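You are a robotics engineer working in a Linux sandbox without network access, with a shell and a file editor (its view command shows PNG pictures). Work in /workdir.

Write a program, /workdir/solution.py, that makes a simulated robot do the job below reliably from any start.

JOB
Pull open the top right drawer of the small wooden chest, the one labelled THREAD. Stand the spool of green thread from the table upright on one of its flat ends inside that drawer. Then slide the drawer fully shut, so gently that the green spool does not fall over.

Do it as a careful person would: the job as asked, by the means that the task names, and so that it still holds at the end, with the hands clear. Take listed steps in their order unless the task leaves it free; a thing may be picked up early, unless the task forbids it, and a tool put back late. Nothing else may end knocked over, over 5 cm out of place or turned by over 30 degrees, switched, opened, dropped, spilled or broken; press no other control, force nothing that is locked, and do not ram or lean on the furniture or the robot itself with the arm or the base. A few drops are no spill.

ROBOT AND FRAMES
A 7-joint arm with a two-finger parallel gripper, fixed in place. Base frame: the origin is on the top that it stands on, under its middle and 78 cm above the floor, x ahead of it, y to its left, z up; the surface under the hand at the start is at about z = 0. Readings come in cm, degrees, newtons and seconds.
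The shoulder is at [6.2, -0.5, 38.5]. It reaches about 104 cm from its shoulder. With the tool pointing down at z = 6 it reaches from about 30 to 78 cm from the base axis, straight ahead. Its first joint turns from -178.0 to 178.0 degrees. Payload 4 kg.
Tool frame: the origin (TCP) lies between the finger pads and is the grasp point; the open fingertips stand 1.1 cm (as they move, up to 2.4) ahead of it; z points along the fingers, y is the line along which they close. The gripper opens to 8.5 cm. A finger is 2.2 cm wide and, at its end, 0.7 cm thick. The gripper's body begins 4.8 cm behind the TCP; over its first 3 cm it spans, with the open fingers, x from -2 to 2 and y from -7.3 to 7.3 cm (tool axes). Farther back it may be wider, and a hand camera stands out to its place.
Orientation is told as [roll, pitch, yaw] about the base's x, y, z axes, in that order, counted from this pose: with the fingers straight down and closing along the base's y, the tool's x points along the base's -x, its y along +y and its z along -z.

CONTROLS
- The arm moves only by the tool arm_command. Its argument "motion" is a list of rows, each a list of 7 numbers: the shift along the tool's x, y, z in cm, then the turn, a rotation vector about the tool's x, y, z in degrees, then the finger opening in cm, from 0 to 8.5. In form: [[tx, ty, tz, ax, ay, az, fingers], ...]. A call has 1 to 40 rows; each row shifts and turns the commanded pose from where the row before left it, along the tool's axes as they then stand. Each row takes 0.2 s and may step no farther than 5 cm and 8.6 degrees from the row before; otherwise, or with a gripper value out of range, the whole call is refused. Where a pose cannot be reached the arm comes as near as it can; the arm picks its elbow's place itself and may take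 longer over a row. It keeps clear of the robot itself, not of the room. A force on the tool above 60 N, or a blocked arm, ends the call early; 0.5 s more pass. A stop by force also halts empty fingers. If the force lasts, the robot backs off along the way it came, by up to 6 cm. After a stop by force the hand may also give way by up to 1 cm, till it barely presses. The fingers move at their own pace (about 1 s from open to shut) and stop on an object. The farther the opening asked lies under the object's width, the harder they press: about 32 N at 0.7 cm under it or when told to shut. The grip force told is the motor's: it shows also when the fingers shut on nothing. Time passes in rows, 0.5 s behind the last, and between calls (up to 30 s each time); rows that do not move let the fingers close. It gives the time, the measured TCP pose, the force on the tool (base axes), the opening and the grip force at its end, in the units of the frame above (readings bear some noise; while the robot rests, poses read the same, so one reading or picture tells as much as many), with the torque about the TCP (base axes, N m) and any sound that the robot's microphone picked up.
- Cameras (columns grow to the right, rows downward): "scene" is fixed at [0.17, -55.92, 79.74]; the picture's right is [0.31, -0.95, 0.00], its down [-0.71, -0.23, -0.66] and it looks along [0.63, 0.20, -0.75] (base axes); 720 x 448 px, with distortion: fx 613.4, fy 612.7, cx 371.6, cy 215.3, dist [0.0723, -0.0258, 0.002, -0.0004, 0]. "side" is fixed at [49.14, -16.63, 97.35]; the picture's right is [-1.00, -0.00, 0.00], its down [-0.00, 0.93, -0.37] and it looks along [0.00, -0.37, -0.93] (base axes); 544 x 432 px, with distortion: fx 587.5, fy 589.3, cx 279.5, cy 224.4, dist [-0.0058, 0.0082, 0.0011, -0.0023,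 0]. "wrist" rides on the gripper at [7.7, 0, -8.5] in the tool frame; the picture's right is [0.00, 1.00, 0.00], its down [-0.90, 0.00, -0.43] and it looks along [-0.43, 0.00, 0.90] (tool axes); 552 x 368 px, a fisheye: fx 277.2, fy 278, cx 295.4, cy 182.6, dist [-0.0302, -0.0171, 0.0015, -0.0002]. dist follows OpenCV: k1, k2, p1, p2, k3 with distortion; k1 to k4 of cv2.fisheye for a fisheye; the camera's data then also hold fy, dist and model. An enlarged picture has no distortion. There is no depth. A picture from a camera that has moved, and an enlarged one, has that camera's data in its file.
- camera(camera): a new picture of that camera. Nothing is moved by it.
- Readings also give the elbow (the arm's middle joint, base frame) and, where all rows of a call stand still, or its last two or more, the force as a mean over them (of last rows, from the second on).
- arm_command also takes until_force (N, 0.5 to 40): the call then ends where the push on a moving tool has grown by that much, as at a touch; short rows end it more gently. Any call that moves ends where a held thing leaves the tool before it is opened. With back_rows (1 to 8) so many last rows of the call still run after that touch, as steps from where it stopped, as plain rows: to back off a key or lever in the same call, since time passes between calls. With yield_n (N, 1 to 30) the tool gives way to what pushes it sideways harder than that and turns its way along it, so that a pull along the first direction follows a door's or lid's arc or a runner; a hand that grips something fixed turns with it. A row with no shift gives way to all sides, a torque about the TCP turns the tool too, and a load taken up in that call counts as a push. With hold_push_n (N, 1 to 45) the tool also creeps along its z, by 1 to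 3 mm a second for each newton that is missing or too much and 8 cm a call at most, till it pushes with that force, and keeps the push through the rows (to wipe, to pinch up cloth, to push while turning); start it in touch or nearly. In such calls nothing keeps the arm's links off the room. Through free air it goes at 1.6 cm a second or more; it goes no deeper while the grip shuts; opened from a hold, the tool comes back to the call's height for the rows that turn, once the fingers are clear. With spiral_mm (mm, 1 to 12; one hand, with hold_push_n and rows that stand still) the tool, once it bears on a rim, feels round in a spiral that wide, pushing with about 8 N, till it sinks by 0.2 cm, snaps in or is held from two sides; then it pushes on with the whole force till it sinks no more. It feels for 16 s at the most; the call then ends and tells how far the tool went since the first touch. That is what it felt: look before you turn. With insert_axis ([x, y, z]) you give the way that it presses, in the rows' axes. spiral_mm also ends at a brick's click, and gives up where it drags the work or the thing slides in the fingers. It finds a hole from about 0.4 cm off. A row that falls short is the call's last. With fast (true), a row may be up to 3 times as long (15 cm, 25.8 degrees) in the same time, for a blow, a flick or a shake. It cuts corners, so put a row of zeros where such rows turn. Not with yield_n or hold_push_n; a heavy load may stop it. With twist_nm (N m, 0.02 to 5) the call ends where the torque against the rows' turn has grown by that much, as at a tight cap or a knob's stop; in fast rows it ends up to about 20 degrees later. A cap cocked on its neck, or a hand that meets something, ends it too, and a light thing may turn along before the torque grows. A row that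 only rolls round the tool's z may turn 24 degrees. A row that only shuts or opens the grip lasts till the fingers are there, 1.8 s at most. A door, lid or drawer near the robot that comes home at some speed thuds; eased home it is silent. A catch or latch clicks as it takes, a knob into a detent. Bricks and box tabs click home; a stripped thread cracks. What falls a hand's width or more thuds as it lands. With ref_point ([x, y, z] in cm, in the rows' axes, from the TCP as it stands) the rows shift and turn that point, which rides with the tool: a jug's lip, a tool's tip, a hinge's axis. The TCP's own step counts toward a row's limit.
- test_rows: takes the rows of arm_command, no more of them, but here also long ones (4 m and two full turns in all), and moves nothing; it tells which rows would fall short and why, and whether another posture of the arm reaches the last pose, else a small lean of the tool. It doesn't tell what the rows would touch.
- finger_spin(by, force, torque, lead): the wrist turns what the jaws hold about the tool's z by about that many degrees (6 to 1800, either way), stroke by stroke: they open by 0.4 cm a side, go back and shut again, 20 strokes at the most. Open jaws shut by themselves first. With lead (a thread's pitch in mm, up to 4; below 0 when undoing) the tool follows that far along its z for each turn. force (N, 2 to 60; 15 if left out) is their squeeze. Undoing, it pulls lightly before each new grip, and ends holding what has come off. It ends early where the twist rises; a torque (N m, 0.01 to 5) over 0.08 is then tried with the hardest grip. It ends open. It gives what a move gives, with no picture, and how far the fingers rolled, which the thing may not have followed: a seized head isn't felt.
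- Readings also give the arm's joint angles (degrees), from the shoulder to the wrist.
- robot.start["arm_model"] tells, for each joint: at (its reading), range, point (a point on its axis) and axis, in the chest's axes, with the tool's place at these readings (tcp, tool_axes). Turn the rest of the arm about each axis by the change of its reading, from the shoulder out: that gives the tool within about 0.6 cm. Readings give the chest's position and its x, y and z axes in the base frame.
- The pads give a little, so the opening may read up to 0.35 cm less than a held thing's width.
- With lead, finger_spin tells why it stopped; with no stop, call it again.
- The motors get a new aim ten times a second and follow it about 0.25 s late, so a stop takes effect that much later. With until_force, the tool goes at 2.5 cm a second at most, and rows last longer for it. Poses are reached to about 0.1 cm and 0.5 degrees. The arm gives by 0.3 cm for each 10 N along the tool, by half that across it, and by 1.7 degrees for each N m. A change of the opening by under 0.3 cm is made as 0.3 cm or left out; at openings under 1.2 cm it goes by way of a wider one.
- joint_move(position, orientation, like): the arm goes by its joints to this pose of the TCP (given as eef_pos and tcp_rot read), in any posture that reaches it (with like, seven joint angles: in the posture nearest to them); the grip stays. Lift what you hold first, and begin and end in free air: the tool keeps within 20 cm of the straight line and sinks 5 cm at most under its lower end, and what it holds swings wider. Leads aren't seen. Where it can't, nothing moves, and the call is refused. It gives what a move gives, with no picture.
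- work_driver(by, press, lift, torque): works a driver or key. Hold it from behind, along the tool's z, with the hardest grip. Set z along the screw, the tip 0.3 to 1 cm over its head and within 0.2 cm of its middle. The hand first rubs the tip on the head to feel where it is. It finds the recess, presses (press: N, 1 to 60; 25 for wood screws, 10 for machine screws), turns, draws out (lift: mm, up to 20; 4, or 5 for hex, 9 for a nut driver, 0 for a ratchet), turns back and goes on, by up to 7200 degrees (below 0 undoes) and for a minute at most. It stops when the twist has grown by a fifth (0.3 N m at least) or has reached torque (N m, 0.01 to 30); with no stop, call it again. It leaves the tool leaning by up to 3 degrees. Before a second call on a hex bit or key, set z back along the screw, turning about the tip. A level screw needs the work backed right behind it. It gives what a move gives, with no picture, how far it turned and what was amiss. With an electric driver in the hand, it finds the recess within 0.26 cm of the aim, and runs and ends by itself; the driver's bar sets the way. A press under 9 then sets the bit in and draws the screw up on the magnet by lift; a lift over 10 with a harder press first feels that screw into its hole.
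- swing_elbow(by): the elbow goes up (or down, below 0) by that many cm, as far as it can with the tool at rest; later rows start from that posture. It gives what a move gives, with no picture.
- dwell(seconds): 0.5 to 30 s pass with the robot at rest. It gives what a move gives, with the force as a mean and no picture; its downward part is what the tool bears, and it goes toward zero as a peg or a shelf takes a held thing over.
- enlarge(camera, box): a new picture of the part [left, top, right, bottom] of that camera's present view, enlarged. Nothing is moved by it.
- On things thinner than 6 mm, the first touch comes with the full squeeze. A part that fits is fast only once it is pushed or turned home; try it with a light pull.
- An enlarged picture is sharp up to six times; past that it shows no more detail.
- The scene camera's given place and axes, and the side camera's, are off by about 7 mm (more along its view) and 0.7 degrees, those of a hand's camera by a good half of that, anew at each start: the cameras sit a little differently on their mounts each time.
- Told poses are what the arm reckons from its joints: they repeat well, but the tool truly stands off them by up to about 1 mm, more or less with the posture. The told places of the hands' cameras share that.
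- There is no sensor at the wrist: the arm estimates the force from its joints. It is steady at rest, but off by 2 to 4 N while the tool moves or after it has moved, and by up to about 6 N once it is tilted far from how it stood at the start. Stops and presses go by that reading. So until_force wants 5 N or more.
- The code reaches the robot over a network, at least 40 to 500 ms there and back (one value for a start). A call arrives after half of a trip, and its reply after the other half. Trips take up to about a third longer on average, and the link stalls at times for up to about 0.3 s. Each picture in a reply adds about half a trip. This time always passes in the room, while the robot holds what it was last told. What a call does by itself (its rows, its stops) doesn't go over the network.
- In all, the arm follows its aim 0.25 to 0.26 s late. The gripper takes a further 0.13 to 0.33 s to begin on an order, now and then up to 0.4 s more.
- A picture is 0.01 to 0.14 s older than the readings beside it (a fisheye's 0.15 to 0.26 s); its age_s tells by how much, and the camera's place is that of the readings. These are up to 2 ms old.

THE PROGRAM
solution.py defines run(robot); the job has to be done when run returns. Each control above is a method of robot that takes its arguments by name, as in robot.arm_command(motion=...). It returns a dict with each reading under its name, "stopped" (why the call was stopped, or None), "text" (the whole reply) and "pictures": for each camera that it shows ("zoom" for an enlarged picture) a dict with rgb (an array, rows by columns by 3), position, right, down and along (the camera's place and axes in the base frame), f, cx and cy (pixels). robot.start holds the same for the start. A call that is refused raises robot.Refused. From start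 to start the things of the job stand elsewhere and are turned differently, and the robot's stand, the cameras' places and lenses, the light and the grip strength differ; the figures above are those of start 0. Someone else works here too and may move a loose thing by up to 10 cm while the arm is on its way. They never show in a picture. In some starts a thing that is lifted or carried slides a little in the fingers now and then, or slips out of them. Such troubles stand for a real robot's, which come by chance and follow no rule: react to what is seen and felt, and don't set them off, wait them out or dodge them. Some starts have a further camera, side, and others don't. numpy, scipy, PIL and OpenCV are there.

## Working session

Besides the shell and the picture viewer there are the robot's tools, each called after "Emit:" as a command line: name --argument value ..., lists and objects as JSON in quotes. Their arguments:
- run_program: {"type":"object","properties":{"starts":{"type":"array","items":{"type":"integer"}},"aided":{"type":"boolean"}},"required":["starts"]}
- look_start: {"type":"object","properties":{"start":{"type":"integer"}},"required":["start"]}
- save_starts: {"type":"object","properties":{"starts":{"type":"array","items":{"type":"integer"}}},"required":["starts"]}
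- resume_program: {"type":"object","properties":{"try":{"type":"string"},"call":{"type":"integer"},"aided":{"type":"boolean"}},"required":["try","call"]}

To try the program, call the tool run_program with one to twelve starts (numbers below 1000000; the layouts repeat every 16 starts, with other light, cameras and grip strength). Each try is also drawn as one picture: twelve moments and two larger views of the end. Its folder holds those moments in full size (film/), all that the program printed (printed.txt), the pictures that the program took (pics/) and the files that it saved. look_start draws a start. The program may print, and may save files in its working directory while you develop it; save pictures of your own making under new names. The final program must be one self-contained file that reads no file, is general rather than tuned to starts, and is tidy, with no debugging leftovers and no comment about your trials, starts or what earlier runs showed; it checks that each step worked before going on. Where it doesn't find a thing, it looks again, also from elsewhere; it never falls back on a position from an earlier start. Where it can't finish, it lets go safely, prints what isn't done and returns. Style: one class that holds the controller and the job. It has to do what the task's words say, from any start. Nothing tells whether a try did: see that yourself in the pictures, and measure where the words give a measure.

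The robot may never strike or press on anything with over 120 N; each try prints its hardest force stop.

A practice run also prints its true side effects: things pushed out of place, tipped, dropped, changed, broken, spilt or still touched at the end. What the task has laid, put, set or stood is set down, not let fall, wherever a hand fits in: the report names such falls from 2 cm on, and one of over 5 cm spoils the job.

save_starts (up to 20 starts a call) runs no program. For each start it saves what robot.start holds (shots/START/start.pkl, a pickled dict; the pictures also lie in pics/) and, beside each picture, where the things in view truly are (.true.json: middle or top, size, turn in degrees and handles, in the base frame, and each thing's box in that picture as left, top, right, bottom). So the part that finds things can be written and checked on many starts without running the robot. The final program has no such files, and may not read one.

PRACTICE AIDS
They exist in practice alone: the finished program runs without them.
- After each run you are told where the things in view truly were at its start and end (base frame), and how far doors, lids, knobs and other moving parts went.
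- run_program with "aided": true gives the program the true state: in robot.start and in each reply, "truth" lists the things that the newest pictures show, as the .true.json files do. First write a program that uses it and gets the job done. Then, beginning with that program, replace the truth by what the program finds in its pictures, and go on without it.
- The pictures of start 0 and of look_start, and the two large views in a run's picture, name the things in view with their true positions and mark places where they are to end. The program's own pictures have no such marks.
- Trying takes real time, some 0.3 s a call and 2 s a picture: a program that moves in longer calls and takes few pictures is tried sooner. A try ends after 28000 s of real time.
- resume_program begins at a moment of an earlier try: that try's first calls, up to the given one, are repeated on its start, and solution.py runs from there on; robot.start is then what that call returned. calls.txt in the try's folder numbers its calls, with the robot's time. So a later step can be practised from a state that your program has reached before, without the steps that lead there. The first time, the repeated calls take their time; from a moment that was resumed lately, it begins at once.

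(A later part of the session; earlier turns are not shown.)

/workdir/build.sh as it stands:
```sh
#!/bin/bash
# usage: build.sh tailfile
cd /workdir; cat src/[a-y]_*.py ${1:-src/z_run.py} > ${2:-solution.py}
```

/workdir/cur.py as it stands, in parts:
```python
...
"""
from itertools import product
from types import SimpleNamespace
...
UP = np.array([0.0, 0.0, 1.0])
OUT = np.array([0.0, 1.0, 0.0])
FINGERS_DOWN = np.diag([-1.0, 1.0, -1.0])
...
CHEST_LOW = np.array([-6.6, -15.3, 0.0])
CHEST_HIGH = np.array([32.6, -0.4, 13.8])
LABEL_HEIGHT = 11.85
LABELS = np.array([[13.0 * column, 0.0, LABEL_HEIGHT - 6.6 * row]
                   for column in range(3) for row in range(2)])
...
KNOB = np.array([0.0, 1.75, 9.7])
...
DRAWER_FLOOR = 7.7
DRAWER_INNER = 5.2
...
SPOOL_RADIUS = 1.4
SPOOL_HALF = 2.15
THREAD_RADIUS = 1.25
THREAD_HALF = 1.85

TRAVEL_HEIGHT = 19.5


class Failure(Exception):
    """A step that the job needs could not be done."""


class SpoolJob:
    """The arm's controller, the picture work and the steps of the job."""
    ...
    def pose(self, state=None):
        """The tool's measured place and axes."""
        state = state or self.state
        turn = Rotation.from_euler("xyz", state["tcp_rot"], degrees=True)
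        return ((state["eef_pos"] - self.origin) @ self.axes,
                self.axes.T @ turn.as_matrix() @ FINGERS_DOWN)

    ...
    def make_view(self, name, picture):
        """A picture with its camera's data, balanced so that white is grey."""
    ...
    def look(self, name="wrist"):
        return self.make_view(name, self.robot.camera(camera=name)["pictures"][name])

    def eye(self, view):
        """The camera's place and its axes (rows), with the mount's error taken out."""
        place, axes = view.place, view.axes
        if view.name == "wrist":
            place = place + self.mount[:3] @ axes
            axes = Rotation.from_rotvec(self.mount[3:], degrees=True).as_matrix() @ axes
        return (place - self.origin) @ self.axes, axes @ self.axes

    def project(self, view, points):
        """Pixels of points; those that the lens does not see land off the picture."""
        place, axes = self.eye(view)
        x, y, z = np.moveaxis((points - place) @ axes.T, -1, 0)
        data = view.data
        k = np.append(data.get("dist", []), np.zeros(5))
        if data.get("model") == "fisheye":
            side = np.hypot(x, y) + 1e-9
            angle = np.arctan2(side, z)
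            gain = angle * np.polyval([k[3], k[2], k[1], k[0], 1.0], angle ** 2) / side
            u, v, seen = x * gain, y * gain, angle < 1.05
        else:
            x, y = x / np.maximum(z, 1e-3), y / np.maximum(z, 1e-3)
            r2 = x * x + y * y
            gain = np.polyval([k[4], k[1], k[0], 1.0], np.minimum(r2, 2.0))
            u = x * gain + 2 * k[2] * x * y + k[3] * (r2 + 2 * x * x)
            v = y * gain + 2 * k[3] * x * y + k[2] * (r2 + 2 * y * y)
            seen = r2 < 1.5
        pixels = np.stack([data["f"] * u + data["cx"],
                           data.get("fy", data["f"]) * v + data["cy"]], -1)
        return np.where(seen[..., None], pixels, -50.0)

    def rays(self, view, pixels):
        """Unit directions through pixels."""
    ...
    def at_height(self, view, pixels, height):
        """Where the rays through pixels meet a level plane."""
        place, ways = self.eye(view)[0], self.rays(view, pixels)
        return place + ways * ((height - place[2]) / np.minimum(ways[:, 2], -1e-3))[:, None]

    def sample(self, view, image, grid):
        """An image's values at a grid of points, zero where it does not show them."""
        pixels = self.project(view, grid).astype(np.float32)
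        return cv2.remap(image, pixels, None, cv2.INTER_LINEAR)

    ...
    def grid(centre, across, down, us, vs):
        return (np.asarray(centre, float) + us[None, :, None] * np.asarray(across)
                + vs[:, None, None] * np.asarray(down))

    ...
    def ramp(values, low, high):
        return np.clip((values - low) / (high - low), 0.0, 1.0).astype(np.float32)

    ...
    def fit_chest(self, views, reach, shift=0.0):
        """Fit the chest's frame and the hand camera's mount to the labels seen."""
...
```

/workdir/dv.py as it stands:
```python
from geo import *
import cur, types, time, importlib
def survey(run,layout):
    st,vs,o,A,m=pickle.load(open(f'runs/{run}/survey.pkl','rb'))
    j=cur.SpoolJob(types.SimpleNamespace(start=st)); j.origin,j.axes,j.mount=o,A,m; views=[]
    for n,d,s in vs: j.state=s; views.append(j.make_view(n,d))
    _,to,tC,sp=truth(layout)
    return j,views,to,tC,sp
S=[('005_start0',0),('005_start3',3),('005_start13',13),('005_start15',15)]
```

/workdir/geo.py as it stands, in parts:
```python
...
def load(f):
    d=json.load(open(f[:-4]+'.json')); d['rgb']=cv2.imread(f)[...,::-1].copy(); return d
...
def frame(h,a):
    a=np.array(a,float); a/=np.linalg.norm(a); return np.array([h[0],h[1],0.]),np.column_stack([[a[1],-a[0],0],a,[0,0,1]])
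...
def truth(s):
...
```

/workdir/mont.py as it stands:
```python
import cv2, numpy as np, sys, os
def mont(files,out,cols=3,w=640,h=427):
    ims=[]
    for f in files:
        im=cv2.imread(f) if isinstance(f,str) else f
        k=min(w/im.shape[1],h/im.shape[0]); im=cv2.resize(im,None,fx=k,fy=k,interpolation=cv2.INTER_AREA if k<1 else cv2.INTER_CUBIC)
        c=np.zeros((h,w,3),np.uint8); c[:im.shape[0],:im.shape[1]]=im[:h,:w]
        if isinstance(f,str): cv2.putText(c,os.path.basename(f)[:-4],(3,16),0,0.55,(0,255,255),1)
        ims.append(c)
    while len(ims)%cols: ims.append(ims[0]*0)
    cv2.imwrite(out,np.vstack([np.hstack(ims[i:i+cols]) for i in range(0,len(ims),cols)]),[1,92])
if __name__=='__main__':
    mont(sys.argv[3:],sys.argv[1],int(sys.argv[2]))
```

View /workdir/view/m.jpg

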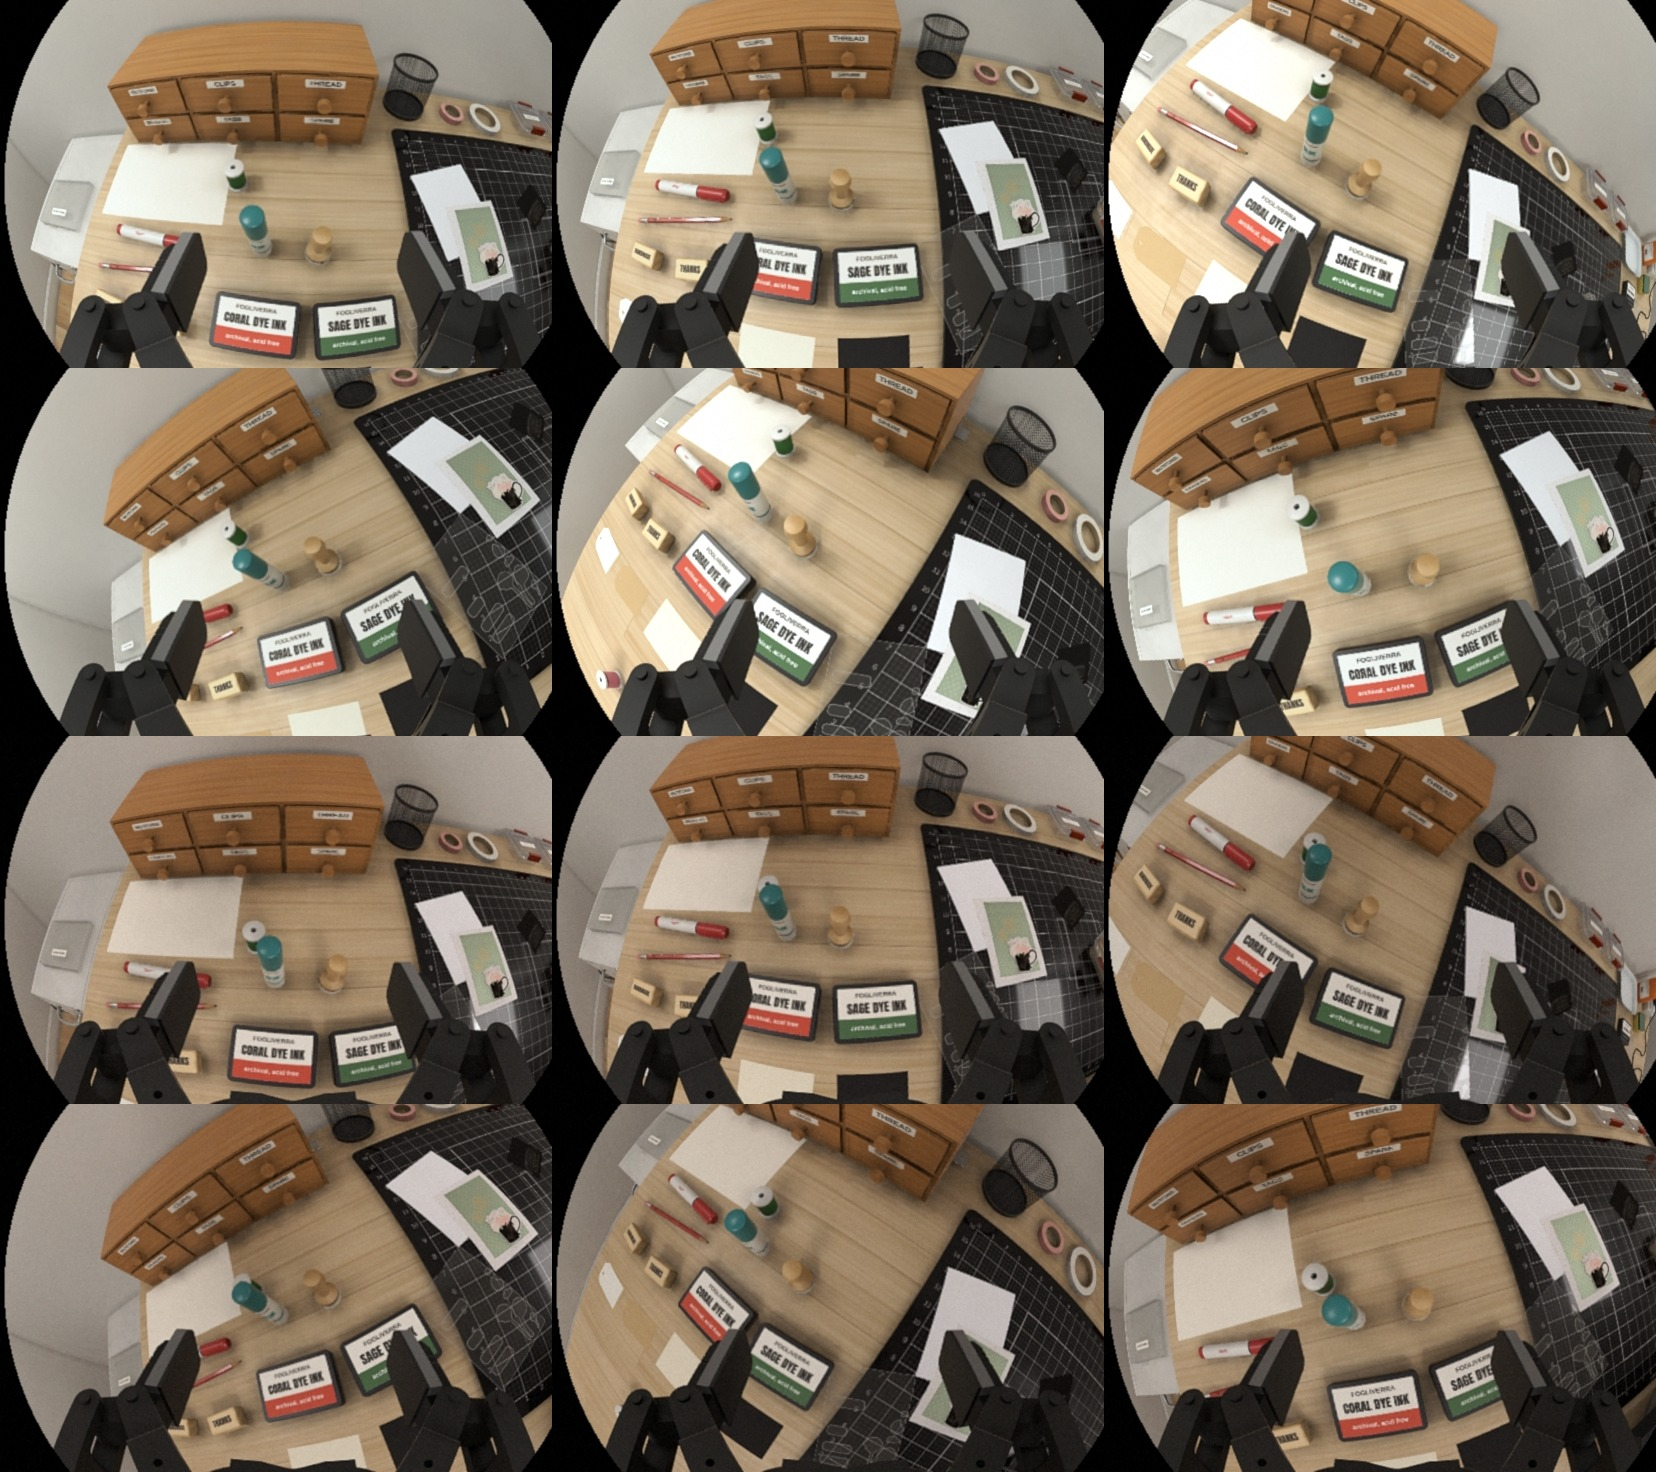

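```bash
cd /workdir; python3 - <<'E'
s=open('src/a_head.py').read()
s=s.replace("[32.6, -0.4, 13.8]","[32.2, -0.4, 13.8]").replace("LABEL_HEIGHT = 11.85","LABEL_HEIGHT = 12.07").replace("13.0 * column","12.8 * column").replace("6.6 * row","6.56 * row")
open('src/a_head.py','w').write(s)
E
cat > src/e_room.py <<'E'
    # ------------------------------------------------- room for the hand

    @staticmethod
    def fingertip(opening):
        """How far the fingertips stand ahead of the TCP."""
        return np.sqrt(5.7 ** 2 - (opening / 2 - 0.5) ** 2) - 3.2

    def hand_boxes(self, opening):
        """The hand as boxes [low corner, high corner] in the tool's frame."""
        tip, side = self.fingertip(opening), opening / 2
        finger = np.array([
            [[-1.1, side, tip - 3.8], [1.1, side + 0.85, tip]],
            [[-1.4, side, tip - 6.0], [1.4, side + 1.6, tip - 3.2]],
            [[-1.0, side, tip - 6.4], [1.0, side + 3.2, tip - 4.1]],
            [[-2.0, 0.3 + side / 3, -7.5], [2.0, side + 1.2, tip - 4.8]],
            [[-1.0, side, -9.5], [1.0, 6.2 + side / 4, tip - 6.0]]])
        body = np.array([
            [[-2.0, -3.8, -8.0], [2.0, 3.8, -4.8]],
            [[-3.8, -3.8, -32.0], [3.8, 3.8, -6.8]],
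            [[-5.5, -1.9, -11.3], [-3.0, 1.9, -7.2]],
            [[3.8, -1.8, -11.8], [10.0, 1.8, -7.0]],
            [[3.8, -4.7, -16.0], [8.2, 4.7, -12.2]]])
        return np.concatenate([finger, np.sort(finger * [1, -1, 1], axis=1), body])

    @staticmethod
    def corners(boxes):
        picks = np.array(list(product((0, 1), repeat=3)))
        return np.asarray(boxes)[:, picks, np.arange(3)]

    def drawer_boxes(self, slide):
        """The chest, its knobs and the walls of the THREAD drawer, as boxes."""
        knob = np.array([[-0.9, -KNOB[1], -0.9], [0.9, 0.55, 0.9]]) + KNOB
        drawer = np.array([
            [[-6.0, -0.6, 7.2], [6.0, 0.0, 13.1]],
            [[-5.7, -14.0, 7.2], [5.7, 0.0, DRAWER_FLOOR]],
            [[-5.7, -14.0, 7.2], [-DRAWER_INNER, 0.0, 12.6]],
            [[DRAWER_INNER, -14.0, 7.2], [5.7, 0.0, 12.6]], knob]) + slide * OUT
        others = [knob + label - LABELS[0] for label in LABELS[1:]]
        return np.array([[CHEST_LOW, CHEST_HIGH], *drawer, *others])

    def open_pixels(self, view):
        """A mask of the pixels that show the room, not the fingers or the lens's rim."""
        mask = np.ones(view.rgb.shape[:2], np.uint8)
        if view.name == "wrist":
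            place, axes = self.pose(view.state)
            for box in self.corners(self.hand_boxes(view.state["gripper_width"])[:11]):
                ends = (box[:, None] + np.linspace(0, 1, 5)[:, None, None, None]
                        * (box[None] - box[:, None])).reshape(-1, 3)
                pixels = self.project(view, place + ends @ axes.T)
                pixels = pixels[pixels[:, 0] != -50.0]
                if len(pixels) > 2:
                    cv2.fillConvexPoly(mask, cv2.convexHull(np.int32(pixels.round())), 0)
            rows, cols = np.indices(mask.shape)
            mask[np.hypot(cols - view.data["cx"], rows - view.data["cy"]) > 0.98 * view.data["f"]] = 0
        return mask

    def first_hit(self, place, ways, boxes):
        """How far rays go before they meet one of the boxes."""
        far = np.full(len(ways), np.inf)
        for box in boxes:
            spans = (box[:, None] - place) / np.where(np.abs(ways) < 1e-9, 1e-9, ways)
            enter, leave = spans.min(0).max(1), spans.max(0).min(1)
            far = np.where((enter < leave) & (enter > 0), np.minimum(far, enter), far)
        return far

    def map_clutter(self, views, middle):
        """Points on whatever stands on the table around a place.

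        A pixel is odd if other views show another colour where its ray meets the
        table or the chest. A point is taken as filled if it is odd in nearly all
        views and has the same colour in them.
        """
        line = np.arange(-24.0, 24.1, 0.4)
        table = self.grid([middle[0], middle[1], 0.0], [1, 0, 0], OUT, line, line)
        images = []
        for view in views:
            logs = np.log(cv2.GaussianBlur(view.rgb, (0, 0), 1.0) + 25.0)
            images.append(np.dstack([
                logs.mean(2) * 0.35, logs[..., 0] - logs[..., 1], logs[..., 1] - logs[..., 2],
                cv2.erode(self.open_pixels(view), np.ones((7, 7)))]).astype(np.float32))
        flats = [self.sample(view, image, table) for view, image in zip(views, images)]
        for image, flat in zip(images[1:], flats[1:]):
            both = (flat[..., 3] > 0.99) & (flats[0][..., 3] > 0.99)
            if both.any():
                image[..., :3] += np.median((flats[0] - flat)[both], axis=0)[:3]

        def unlike(a, b):
            gap = np.linalg.norm(a[..., :3] - b[..., :3], axis=-1)
            return np.where((a[..., 3] > 0.99) & (b[..., 3] > 0.99), gap, -1.0)

        odd = []
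        for view, image in zip(views, images):
            rows, cols = np.indices(image.shape[:2])[:, ::2, ::2]
            place, ways = self.eye(view)[0], self.rays(view, np.dstack([cols, rows]))
            solid = self.first_hit(place, ways, self.drawer_boxes(self.slide))
            gaps = []
            for height in (0.0, 0.65):
                far = np.minimum(solid, (height - place[2]) / np.minimum(ways[:, 2], -0.02))
                spots = (place + ways * far[:, None]).reshape(*rows.shape, 3)
                gaps.append(np.sort([unlike(image[::2, ::2], self.sample(other, seen, spots))
                                     for other, seen in zip(views, images)], axis=0)[-2])
            odd.append(cv2.resize(np.min(gaps, axis=0).astype(np.float32), image.shape[1::-1]))
        heights = np.zeros(table.shape[:2], np.float32)
        for z in np.arange(1.5, 12.1, 0.5):
            layers = np.array([self.sample(view, image, table + z * UP)
                               for view, image in zip(views, images)])
            strange = np.array([self.sample(view, image, table + z * UP) > 0.055
                                for view, image in zip(views, odd)])
            shown = layers[..., 3] > 0.99
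            agree = np.max([(np.abs(unlike(layers, layer[None])) < 0.085) & strange
                            for layer in layers], axis=0, initial=0) if False else np.max(
                [((np.abs(unlike(layers, layer[None])) < 0.085) & strange).sum(0)
                 for layer in layers], axis=0)
            filled = (agree >= np.maximum(3, 0.8 * shown.sum(0))).astype(np.uint8)
            heights[cv2.morphologyEx(filled, cv2.MORPH_OPEN, np.ones((2, 2))) > 0] = z
        return table, heights

E
./build.sh empty.py cur.py
cat > t_cl.py <<'E'
from dv import *
from mont import mont
ims=[]
for r,l in S:
    j,v,o,C,sp=survey(r,l); j.fit_chest(v,1.5); j.fit_chest(v,0.8); print(C.T@(j.origin-o),j.mount)
    t=time.time(); T,H=j.map_clutter(v,[0,12]); print(time.time()-t)
    g=j.sample(v[1],v[1].rgb,T)[...,::-1].clip(0,255).astype(np.uint8)
    h=cv2.applyColorMap((H*21).astype(np.uint8),cv2.COLORMAP_JET); g[H>0]=h[H>0]
    ims.append(cv2.resize(g[:,::-1],None,fx=4,fy=4,interpolation=cv2.INTER_NEAREST))
for k in (23,38,53,18):
    pass
x=v[0]; im=x.rgb[...,::-1].clip(0,255).astype(np.uint8).copy(); im[j.open_pixels(x)==0,1]+=60; ims.append(im)
mont(ims,'view/m.jpg',3,484,484)
E
python3 t_cl.py
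```

```text
[-0.03 -1.68  0.  ] [-0.19  0.03  0.55 -0.1   0.17  0.07]
2.444506883621216
[ 0.02 -1.79  0.  ] [ 0.17 -0.22  0.63  0.33  0.21 -0.12]
2.40897798538208
[-0.04 -1.68  0.  ] [-0.13  0.39 -0.61  0.45  0.06  0.2 ]
2.032651424407959
[-0.12 -1.79  0.  ] [ 0.15  0.21  0.36 -0.   -0.3   0.18]
1.8249804973602295
```

View /workdir/view/m.jpg

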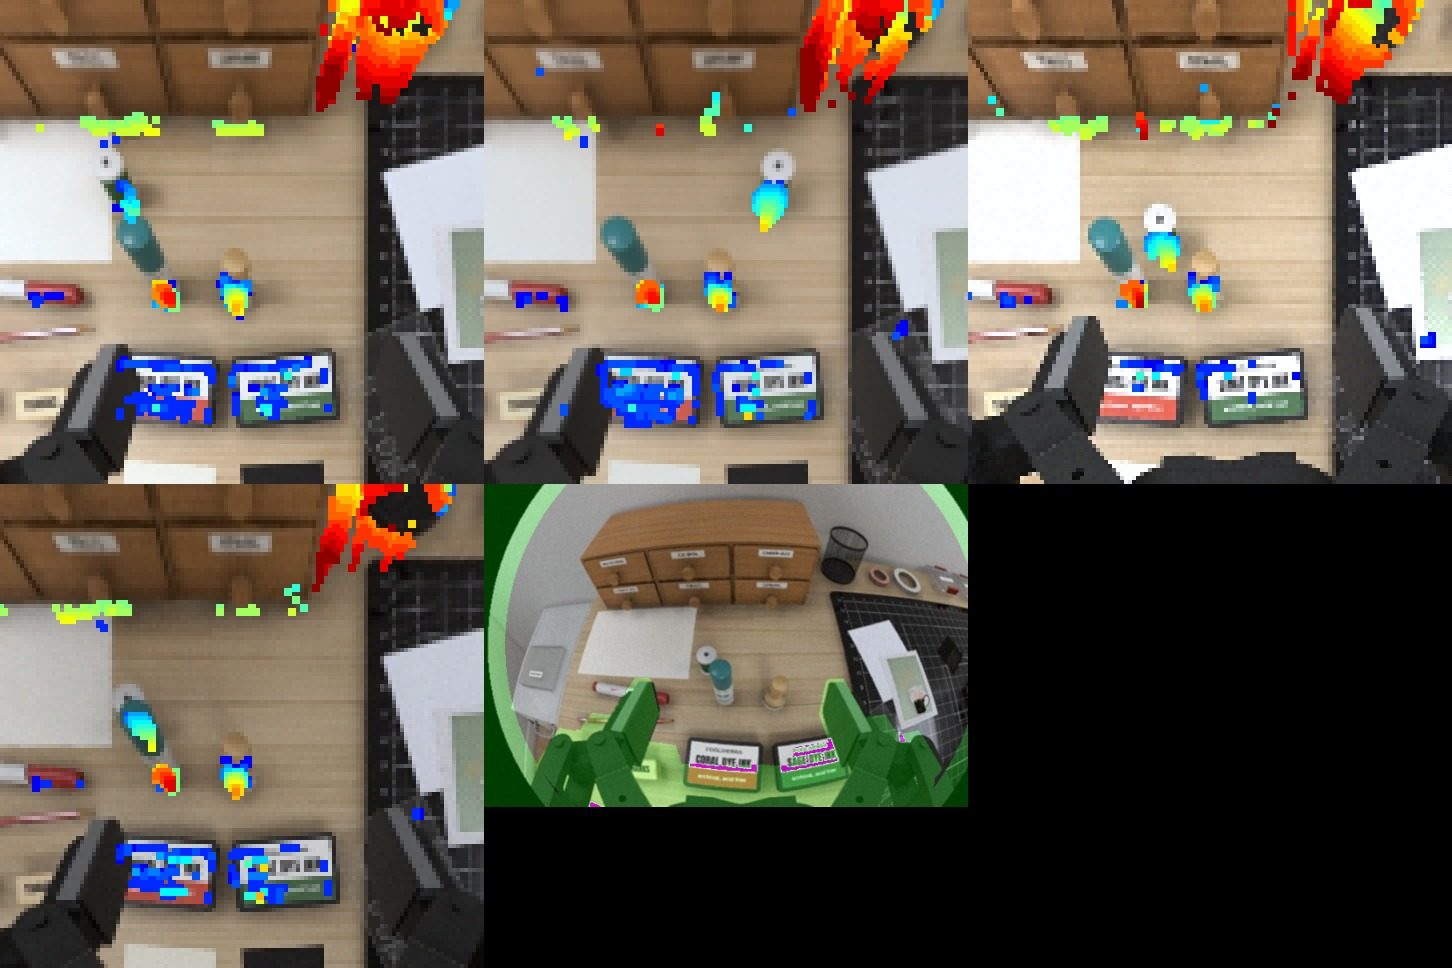

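```bash
cd /workdir; python3 - <<'E'
s=open('src/e_room.py').read()
a=s.index('    def open_pixels')
s=s[:a]+'''    @staticmethod
    def gaps(points, boxes):
        """Each point's distance from the nearest box."""
        beyond = np.maximum(boxes[:, None, 0] - points, points - boxes[:, None, 1])
        return np.linalg.norm(np.maximum(beyond, 0.0), axis=2).min(0)

    @staticmethod
    def first_hit(place, ways, boxes):
        """How far rays go before they meet one of the boxes."""
        far = np.full(len(ways), np.inf)
        for box in boxes:
            spans = (box[:, None] - place) / np.where(np.abs(ways) < 1e-9, 1e-9, ways)
            enter, leave = spans.min(0).max(1), spans.max(0).min(1)
            far = np.where((enter < leave) & (enter > 0), np.minimum(far, enter), far)
        return far

    def open_pixels(self, view, spool=None):
        """A mask of the pixels that show neither the fingers nor the given spool."""
        mask = np.ones(view.rgb.shape[:2], np.uint8)
        solids = [] if spool is None else [self.rims(spool, SPOOL_RADIUS + 0.25, -2.4, 2.4)]
        if view.name == "wrist":
            place, axes = self.pose(view.state)
            for box in self.corners(self.hand_boxes(view.state["gripper_width"])[:11]):
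                edges = np.linspace(box[:, None], box[None], 5).reshape(-1, 3)
                solids.append(place + edges @ axes.T)
            rows, cols = np.indices(mask.shape)
            off_centre = np.hypot(cols - view.data["cx"], rows - view.data["cy"])
            mask[off_centre > 0.98 * view.data["f"]] = 0
        for solid in solids:
            pixels = self.project(view, solid)
            pixels = pixels[pixels[:, 0] != UNSEEN]
            if len(pixels) > 2:
                cv2.fillConvexPoly(mask, cv2.convexHull(np.int32(pixels.round())), 0)
        return mask

    def colour_images(self, views, table, spool):
        """Each view as brightness, two tints and a mask, matched to the first view."""
        images = []
        for view in views:
            red, green, blue = cv2.split(np.log(cv2.GaussianBlur(view.rgb, (0, 0), 1.0) + 25.0))
            mask = cv2.erode(self.open_pixels(view, spool), np.ones((5, 5)))
            images.append(np.dstack([0.12 * (red + green + blue), red - green, green - blue, mask]))
        flats = [self.sample(view, image, table) for view, image in zip(views, images)]
        for image, flat in zip(images[1:], flats[1:]):
            both = (flat[..., 3] > 0.99) & (flats[0][..., 3] > 0.99)
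            if both.any():
                image[..., :3] += np.median((flats[0] - flat)[both], axis=0)[:3]
        return images

    @staticmethod
    def unlike(first, second):
        """The colour gap between two such images; -1 where one of them is masked."""
        gap = np.linalg.norm(first[..., :3] - second[..., :3], axis=-1)
        return np.where((first[..., 3] > 0.99) & (second[..., 3] > 0.99), gap, -1.0)

    def odd_pixels(self, view, image, views, images):
        """Where a view shows something else than the others do on the table and the chest."""
        rows, cols = np.indices(image.shape[:2])[:, ::2, ::2]
        place, ways = self.eye(view)[0], self.rays(view, np.dstack([cols, rows]))
        solid = self.first_hit(place, ways, self.drawer_boxes(self.slide))
        gaps = []
        for height in (0.0, 0.65):
            far = np.minimum(solid, (height - place[2]) / np.minimum(ways[:, 2], -0.02))
            spots = (place + ways * far[:, None]).reshape(*rows.shape, 3)
            gaps.append(np.sort([self.unlike(image[::2, ::2], self.sample(*other, spots))
                                 for other in zip(views, images)], axis=0)[-2])
        return cv2.resize(np.min(gaps, axis=0).astype(np.float32), image.shape[1::-1])

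    def map_table(self, views, middle, spool):
        """Tops of the things that stand around a place, and the spots of bare table there.

        A point counts as filled if nearly all views see the same colour at it, and
        that colour is not what lies behind it.
        """
        line = np.arange(-24.0, 24.1, 0.4)
        table = self.grid([middle[0], middle[1], 0.0], [1, 0, 0], OUT, line, line)
        images = self.colour_images(views, table, spool)
        odd = [self.odd_pixels(*pair, views, images) for pair in zip(views, images)]
        tops = table.copy()
        for z in np.arange(1.5, 12.1, 0.5):
            layers = np.array([self.sample(*pair, table + z * UP) for pair in zip(views, images)])
            strange = np.array([self.sample(*pair, table + z * UP) > 0.055
                                for pair in zip(views, odd)])
            agree = np.max([((np.abs(self.unlike(layers, layer)) < 0.085) & strange).sum(0)
                            for layer in layers], axis=0)
            filled = agree >= np.maximum(3, 0.75 * (layers[..., 3] > 0.99).sum(0))
            tops[cv2.morphologyEx(np.uint8(filled), cv2.MORPH_OPEN, np.ones((2, 2))) > 0, 2] = z
        tops = tops[tops[..., 2] > 0]
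        boxes = self.drawer_boxes(self.slide)
        boxes[2, 1, 2] = CHEST_HIGH[2]
        tops = tops[self.gaps(tops, boxes) > 1.3]

        flats = np.array([self.sample(*pair, table) for pair in zip(views, images)])
        shown = flats[..., 3] > 0.99
        tint = flats[..., 1] + flats[..., 2]
        warm = shown & (tint > 0.15) & (tint < 0.45) & (table[..., 1] > 2)
        if not warm.any():
            return tops, np.zeros((0, 3))
        wood = np.abs(self.unlike(flats, np.median(flats[warm], axis=0))) < 0.14
        bare = np.uint8(wood.sum(0) >= np.maximum(2, 0.5 * shown.sum(0)))
        bare = cv2.erode(bare, cv2.getStructuringElement(cv2.MORPH_ELLIPSE, (13, 13)),
                         borderValue=0)
        return tops, table[::4, ::4][(bare > 0)[::4, ::4] & (table[::4, ::4, 1] > 4)]

'''
open('src/e_room.py','w').write(s)
s=open('src/c_cam.py').read().replace("pixels, -50.0)","pixels, UNSEEN)"); open('src/c_cam.py','w').write(s)
s=open('src/a_head.py').read().replace("TRAVEL_HEIGHT = 19.5\n",'''TRAVEL_HEIGHT = 19.5
UNSEEN = -50.0
CROP_SCALE = 12
CROP_HALF = 56

Spool = namedtuple("Spool", "centre axis")
''').replace("from itertools","from collections import namedtuple\nfrom itertools").replace("THREAD_HALF = 1.85\n","THREAD_HALF = 1.85\nHOLE_RADIUS = 0.33\n").replace("OUT = np","ALONG = np.array([1.0, 0.0, 0.0])\nOUT = np"); open('src/a_head.py','w').write(s)
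for f in ('d_chest','e_room'):
    s=open(f'src/{f}.py').read().replace("[1, 0, 0]","ALONG"); open(f'src/{f}.py','w').write(s)
E
cat > src/f_spool.py <<'E'
    # ---------------------------------------------------------- the spool

    @staticmethod
    def unit(vector):
        return vector / np.linalg.norm(vector)

    def rims(self, spool, radius, low, high):
        """Points on the two rims of a cylinder on a spool's axis."""
        x, y, z = spool.axis
        first = self.unit(np.array([-y, x, 0.0] if abs(z) < 0.8 else [0.0, -z, y]))
        second = np.array([[0, -z, y], [z, 0, -x], [-y, x, 0]]) @ first
        ring = spool.centre + radius * CIRCLE @ [first, second]
        return np.concatenate([ring + low * spool.axis, ring + high * spool.axis])

    def greenness(self, rgb):
        red, green, blue = cv2.split(np.log(rgb + 10.0))
        return self.ramp(np.minimum(green - red, green - blue), 0.04, 0.22)

    def crop(self, view, centre, masked=True):
        """A view's surroundings of a point, as votes for thread, flange and hole."""
        place = self.eye(view)[0]
        distance = np.linalg.norm(centre - place)
        ahead = (centre - place) / distance
        right = self.unit(np.cross(self.eye(view)[1][1], ahead))
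        axes = np.array([right, np.cross(ahead, right), ahead])
        line = np.arange(-CROP_HALF, CROP_HALF + 1) / CROP_SCALE
        plane = self.grid(centre, axes[0], axes[1], line, line)
        rgb = self.sample(view, view.rgb, plane)
        shown = rgb.max(2) > 0
        if masked:
            if not hasattr(view, "open"):
                view.open = self.open_pixels(view)
            ways = (plane[::2, ::2] - place).reshape(-1, 3) / distance
            clear = self.first_hit(place, ways, self.drawer_boxes(self.slide)) > distance - 2.0
            clear = cv2.resize(np.uint8(clear).reshape(CROP_HALF + 1, -1), shown.shape)
            shown &= (self.sample(view, view.open, plane) > 0) & (clear > 0)
        logs = np.log(rgb + 10.0)
        green = self.greenness(rgb)
        white = self.ramp(np.ptp(logs, axis=2), 0.24, 0.12) * self.ramp(rgb.mean(2), 45, 80)
        pit = cv2.morphologyEx(logs.mean(2), cv2.MORPH_BLACKHAT, np.ones((13, 13)))
        hole = self.ramp(pit, 0.1, 0.45)
        votes = np.array([0 * green, green - 0.45, 0.6 * (white - 0.5), 3.0 * (hole - 0.3)])
        return SimpleNamespace(place=place, axes=axes, focal=distance * CROP_SCALE,
                               shown=shown, green=green * shown, votes=votes * shown)

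    def draw(self, crop, spool):
        """A spool as a crop would show it: 1 thread, 2 flange, 3 hole."""
        if (crop.place - spool.centre) @ spool.axis < 0:
            spool = Spool(spool.centre, -spool.axis)
        parts = np.zeros(crop.shown.shape, np.uint8)
        for part, radius, low, high in ((2, SPOOL_RADIUS, -SPOOL_HALF, -THREAD_HALF),
                                        (1, THREAD_RADIUS, -THREAD_HALF, THREAD_HALF),
                                        (2, SPOOL_RADIUS, THREAD_HALF, SPOOL_HALF),
                                        (3, HOLE_RADIUS, SPOOL_HALF, SPOOL_HALF)):
            if part == 3 and (crop.place - spool.centre) @ spool.axis < 3 * SPOOL_HALF:
                break
            local = (self.rims(spool, radius - 0.03, low, high) - crop.place) @ crop.axes.T
            pixels = local[:, :2] / np.maximum(local[:, 2:], 1.0) * crop.focal + CROP_HALF
            cv2.fillConvexPoly(parts, cv2.convexHull(np.int32(pixels * 16)), part, shift=4)
        return parts

    def support(self, crops, spool):
        """The sum of the votes that a spool gets, in square cm."""
        total = 0.0
        for crop in crops:
            parts = self.draw(crop, spool)
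            total += sum(crop.votes[part][parts == part].sum() for part in (1, 2, 3))
        return total / CROP_SCALE ** 2

    def likeness(self, crop, spool):
        """How well a crop shows a spool (1 at best), and how much thread it shows of it."""
        parts = self.draw(crop, spool) * crop.shown
        ideal = np.array([0.0, 0.55, 0.3, 1.0])[parts].sum() / CROP_SCALE ** 2
        around = (cv2.dilate(parts, np.ones((29, 29))) > 0) & (cv2.dilate(parts, np.ones((7, 7))) == 0)
        stray = crop.green[around].sum() / CROP_SCALE ** 2
        thread = crop.green[parts == 1].sum() / CROP_SCALE ** 2
        return (self.support([crop], spool) - 0.6 * stray) / max(ideal, 1.8), thread

    def fit_spool(self, crops, spool, shifts, spins=(), step=0.8, finest=0.03):
        """Shift and turn a spool, in the given ways, till it fits the crops best."""
        best = self.support(crops, spool)
        while step > finest:
            trials = [Spool(spool.centre + size * shift, spool.axis)
                      for shift in shifts for size in (step, -step)]
            for spin, size in product(spins, (step, -step)):
                axis = self.unit(spool.axis + size * np.cross(spin, spool.axis) / 3.0)
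                trials += [Spool(spool.centre + end * (spool.axis - axis), axis)
                           for end in (0.0, SPOOL_HALF, -SPOOL_HALF)]
            scores = [self.support(crops, trial) for trial in trials]
            if max(scores) > best + 1e-4:
                best, spool = max(scores), trials[int(np.argmax(scores))]
            else:
                step /= 2
        return best, spool

    def in_drawer(self, point):
        return (abs(point[0]) < DRAWER_INNER and self.slide - 14 < point[1] < self.slide
                and DRAWER_FLOOR < point[2] < CHEST_HIGH[2] - 1)

    @staticmethod
    def upright(spool):
        return abs(spool.axis[2]) > np.cos(np.radians(14))

    def green_spots(self, view):
        """Places where a spool would account for a green patch of a view."""
        green = np.uint8(self.greenness(cv2.blur(view.rgb, (2, 2))) > 0.6) & self.open_pixels(view)
        _, _, stats, middles = cv2.connectedComponentsWithStats(green)
        spots = []
        for area, middle in zip(stats[1:, cv2.CC_STAT_AREA], middles[1:]):
            if area < 8:
                continue
            for floor in (0.0, DRAWER_FLOOR):
                spot = self.at_height(view, middle, floor + 1.8)[0]
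                size = area * (np.linalg.norm(spot - self.eye(view)[0]) / view.data["f"]) ** 2
                near = np.linalg.norm(spot[:2] - [0.0, 15.0]) < 55
                if 0.7 < size < 18 and (self.in_drawer(spot) if floor else near):
                    spots.append((size, spot, floor))
        return sorted(spots, key=lambda spot: -spot[0])[:6]

    def first_fits(self, view):
        """The spools, standing or lying, that one view may show."""
        for _, spot, floor in self.green_spots(view):
            crop = self.crop(view, spot)
            above = np.array([spot[0], spot[1], floor])
            lying = [Spool(above + SPOOL_RADIUS * UP, np.array([np.cos(a), np.sin(a), 0.0]))
                     for a in np.radians([0, 30, 60, 90, 120, 150])]
            lying.sort(key=lambda spool: -self.support([crop], spool))
            fits = [self.fit_spool([crop], spool, (ALONG, OUT), (UP,), finest=0.15)
                    for spool in lying[:3]]
            standing = Spool(above + SPOOL_HALF * UP, UP)
            for _, spool in (self.fit_spool([crop], standing, (ALONG, OUT), finest=0.15),
                             max(fits, key=lambda fit: fit[0])):
                likeness = self.likeness(crop, spool)[0]
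                if likeness > 0.3:
                    yield likeness, spool, crop.axes[2]

    def spot_spool(self, views, witnesses=2):
        """The green spool as at least so many of the views show it, or None."""
        guesses = sorted((fit for view in views for fit in self.first_fits(view)),
                         key=lambda fit: -fit[0])
        tried, found = [], []
        for _, spool, ray in guesses:
            if len(tried) == 5 or any(np.linalg.norm(spool.centre - other.centre) < 1.2
                                      and abs(spool.axis @ other.axis) > 0.85 for other in tried):
                continue
            tried.append(spool)
            crops = [self.crop(view, spool.centre) for view in views]
            if witnesses > 1:
                spool = self.fit_spool(crops, spool, (ALONG, OUT, ray), finest=0.15)[1]
                spool = self.fit_spool(crops, spool, (ALONG, OUT, UP), (ALONG, OUT, UP), 0.3)[1]
            seen = [self.likeness(crop, spool) for crop in crops]
            if (sum(likeness > 0.45 for likeness, _ in seen) >= witnesses
                    and any(likeness > 0.45 and thread > 1.0 for likeness, thread in seen)):
                found.append((sum(max(likeness, 0.0) for likeness, _ in seen), spool, crops))
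        if not found:
            return None
        _, spool, crops = max(found, key=lambda fit: fit[0])
        if self.upright(spool):
            floor = DRAWER_FLOOR if self.in_drawer(spool.centre) else 0.0
            if abs(spool.centre[2] - floor - SPOOL_HALF) < 0.4:
                spool.centre[2] = floor + SPOOL_HALF
            spool = self.fit_spool(crops, Spool(spool.centre, UP), (ALONG, OUT), step=0.2)[1]
        return spool

    def track_spool(self, spool):
        """The spool in a new picture, if it is still about where it was."""
        crop = self.crop(self.look(), spool.centre)
        spins = () if self.upright(spool) else (UP,)
        spool = self.fit_spool([crop], spool, (ALONG, OUT), spins, step=0.4)[1]
        return spool if self.likeness(crop, spool)[0] > 0.4 else None

E
sed -i 's/^CROP_HALF = 56/&\nCIRCLE = np.array([[np.cos(a), np.sin(a)] for a in np.radians(np.arange(0, 360, 15))])/' src/a_head.py
./build.sh empty.py cur.py
cat >> dv.py <<'E'
def show(j,crop,view,spool,k=2):
    d=crop.focal/cur.CROP_SCALE; line=np.arange(-cur.CROP_HALF,cur.CROP_HALF+1)/cur.CROP_SCALE
    im=j.sample(view,view.rgb,j.grid(crop.place+d*crop.axes[2],crop.axes[0],crop.axes[1],line,line))[...,::-1].clip(0,255).astype(np.uint8)
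    im=cv2.resize(im,None,fx=k,fy=k,interpolation=cv2.INTER_CUBIC); p=cv2.resize(j.draw(crop,spool),None,fx=k,fy=k,interpolation=cv2.INTER_NEAREST)
    e=cv2.dilate(p,np.ones((2,2)))!=cv2.erode(p,np.ones((2,2))); im[e]=(255,0,255)
    cv2.putText(im,'%.2f %.1f'%j.likeness(crop,spool),(2,14),0,0.5,(0,0,255),1); return im
E
cat > t_sp.py <<'E'
from dv import *
from mont import mont
ims=[]
for r,l in S:
    j,v,o,C,sp=survey(r,l); j.fit_chest(v,1.5); j.fit_chest(v,0.8)
    t=time.time(); s=j.spot_spool(v); print('t',time.time()-t, s and (s.centre-(sp-j.origin)@j.axes, s.axis))
    ims+=[show(j,j.crop(x,s.centre),x,s) for x in v]
    t=time.time(); tops,bare=j.map_table(v,[0,14],s); print(time.time()-t,len(tops),len(bare))
st,o,C,sp=truth(11); j=cur.SpoolJob(types.SimpleNamespace(start=st)); j.origin=o-1.73*C[:,1]; j.axes=C; j.mount=np.array([-0.36,-0.16,-0.47,0.11,-0.05,-0.1]); j.slide=9.85
sp=(sp-j.origin)@C; sp[2]=2.15
for n,c,w in ((23,sp,1.8),(28,sp,4.5),(31,sp,5.5),(33,sp,5.5),(35,sp,5.5),(38,sp,2.7),(42,sp+[0,0,15],2.7),(49,[0,5.05,10.7],2.7),(53,[0,5.05,9.85],4.5),(56,[0,5.05,9.85],4.5),(58,[0,5.05,9.85],4.5),(60,[0,5.05,9.85],4.5)):
    p=load(f'runs/004_start11/pics/{n:03d}_wrist.png'); A=np.array([p['right'],p['down'],p['along']]); R=np.column_stack([-0.903*A[1]-0.43*A[2],A[0],-0.43*A[1]+0.903*A[2]])
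    j.state=dict(eef_pos=p['position']-R@[7.68,0,-8.47],tcp_rot=cur.Rotation.from_matrix(R@cur.FINGERS_DOWN).as_euler('xyz',degrees=True),gripper_width=w)
    x=j.make_view('wrist',p); c=np.array(c,float); crop=j.crop(x,c,masked=w!=2.7)
    s=j.fit_spool([crop],cur.Spool(c,cur.UP),(cur.ALONG,cur.OUT),step=0.4)[1]; s2=j.fit_spool([crop],s,np.eye(3),np.eye(3),step=0.4)[1]; print(n,s.centre-c,'free',s2.centre-c,s2.axis); ims.append(show(j,crop,x,s))
mont(ims,'view/m.jpg',6,226,226)
E
python3 t_sp.py
```

```text
t 2.791508197784424 (array([ 0.06, -0.03, -0.05]), array([0., 0., 1.]))
2.24294376373291 1166 116
t 2.635448932647705 (array([ 0.04, -0.12, -0.05]), array([0., 0., 1.]))
2.449054002761841 1228 101
t 2.9698097705841064 (array([-0.  , -0.09, -0.05]), array([0., 0., 1.]))
2.171481132507324 864 101
t 2.9786267280578613 (array([-11.25,  15.66,  -1.75]), array([ 0.01,  0.58, -0.81]))
1.8583385944366455 1052 120
23 [0.1  0.05 0.  ] free [-0.01  0.04 -0.05] [0.05 0.01 1.  ]
28 [0.1 0.  0. ] free [ 0.06 -0.11  0.  ] [0.02 0.05 1.  ]
31 [0.05 0.   0.  ] free [-0.02  0.04  0.8 ] [ 0.03 -0.01  1.  ]
33 [0. 0. 0.] free [-0.03  0.04  0.05] [ 0.02 -0.01  1.  ]
35 [0.   0.05 0.  ] free [-0.07  0.05  0.  ] [ 0.03 -0.01  1.  ]
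38 [0.   0.05 0.  ] free [-0.07  0.05  0.  ] [0.03 0.   1.  ]
42 [-0.1   0.05  0.  ] free [-0.14  0.06  0.  ] [0.02 0.   1.  ]
49 [0.1 0.1 0. ] free [-0.28  0.57  0.04] [ 0.17 -0.23  0.96]
53 [0.   0.05 0.  ] free [-0.23  0.58  0.08] [ 0.12 -0.24  0.96]
56 [0.   0.05 0.  ] free [-0.29  0.36 -0.11] [ 0.14 -0.14  0.98]
58 [0.05 0.   0.  ] free [ 0.05 -0.21  0.01] [0.  0.1 1. ]
60 [0.05 0.   0.  ] free [ 0.05 -0.26 -0.09] [0.  0.1 1. ]
```

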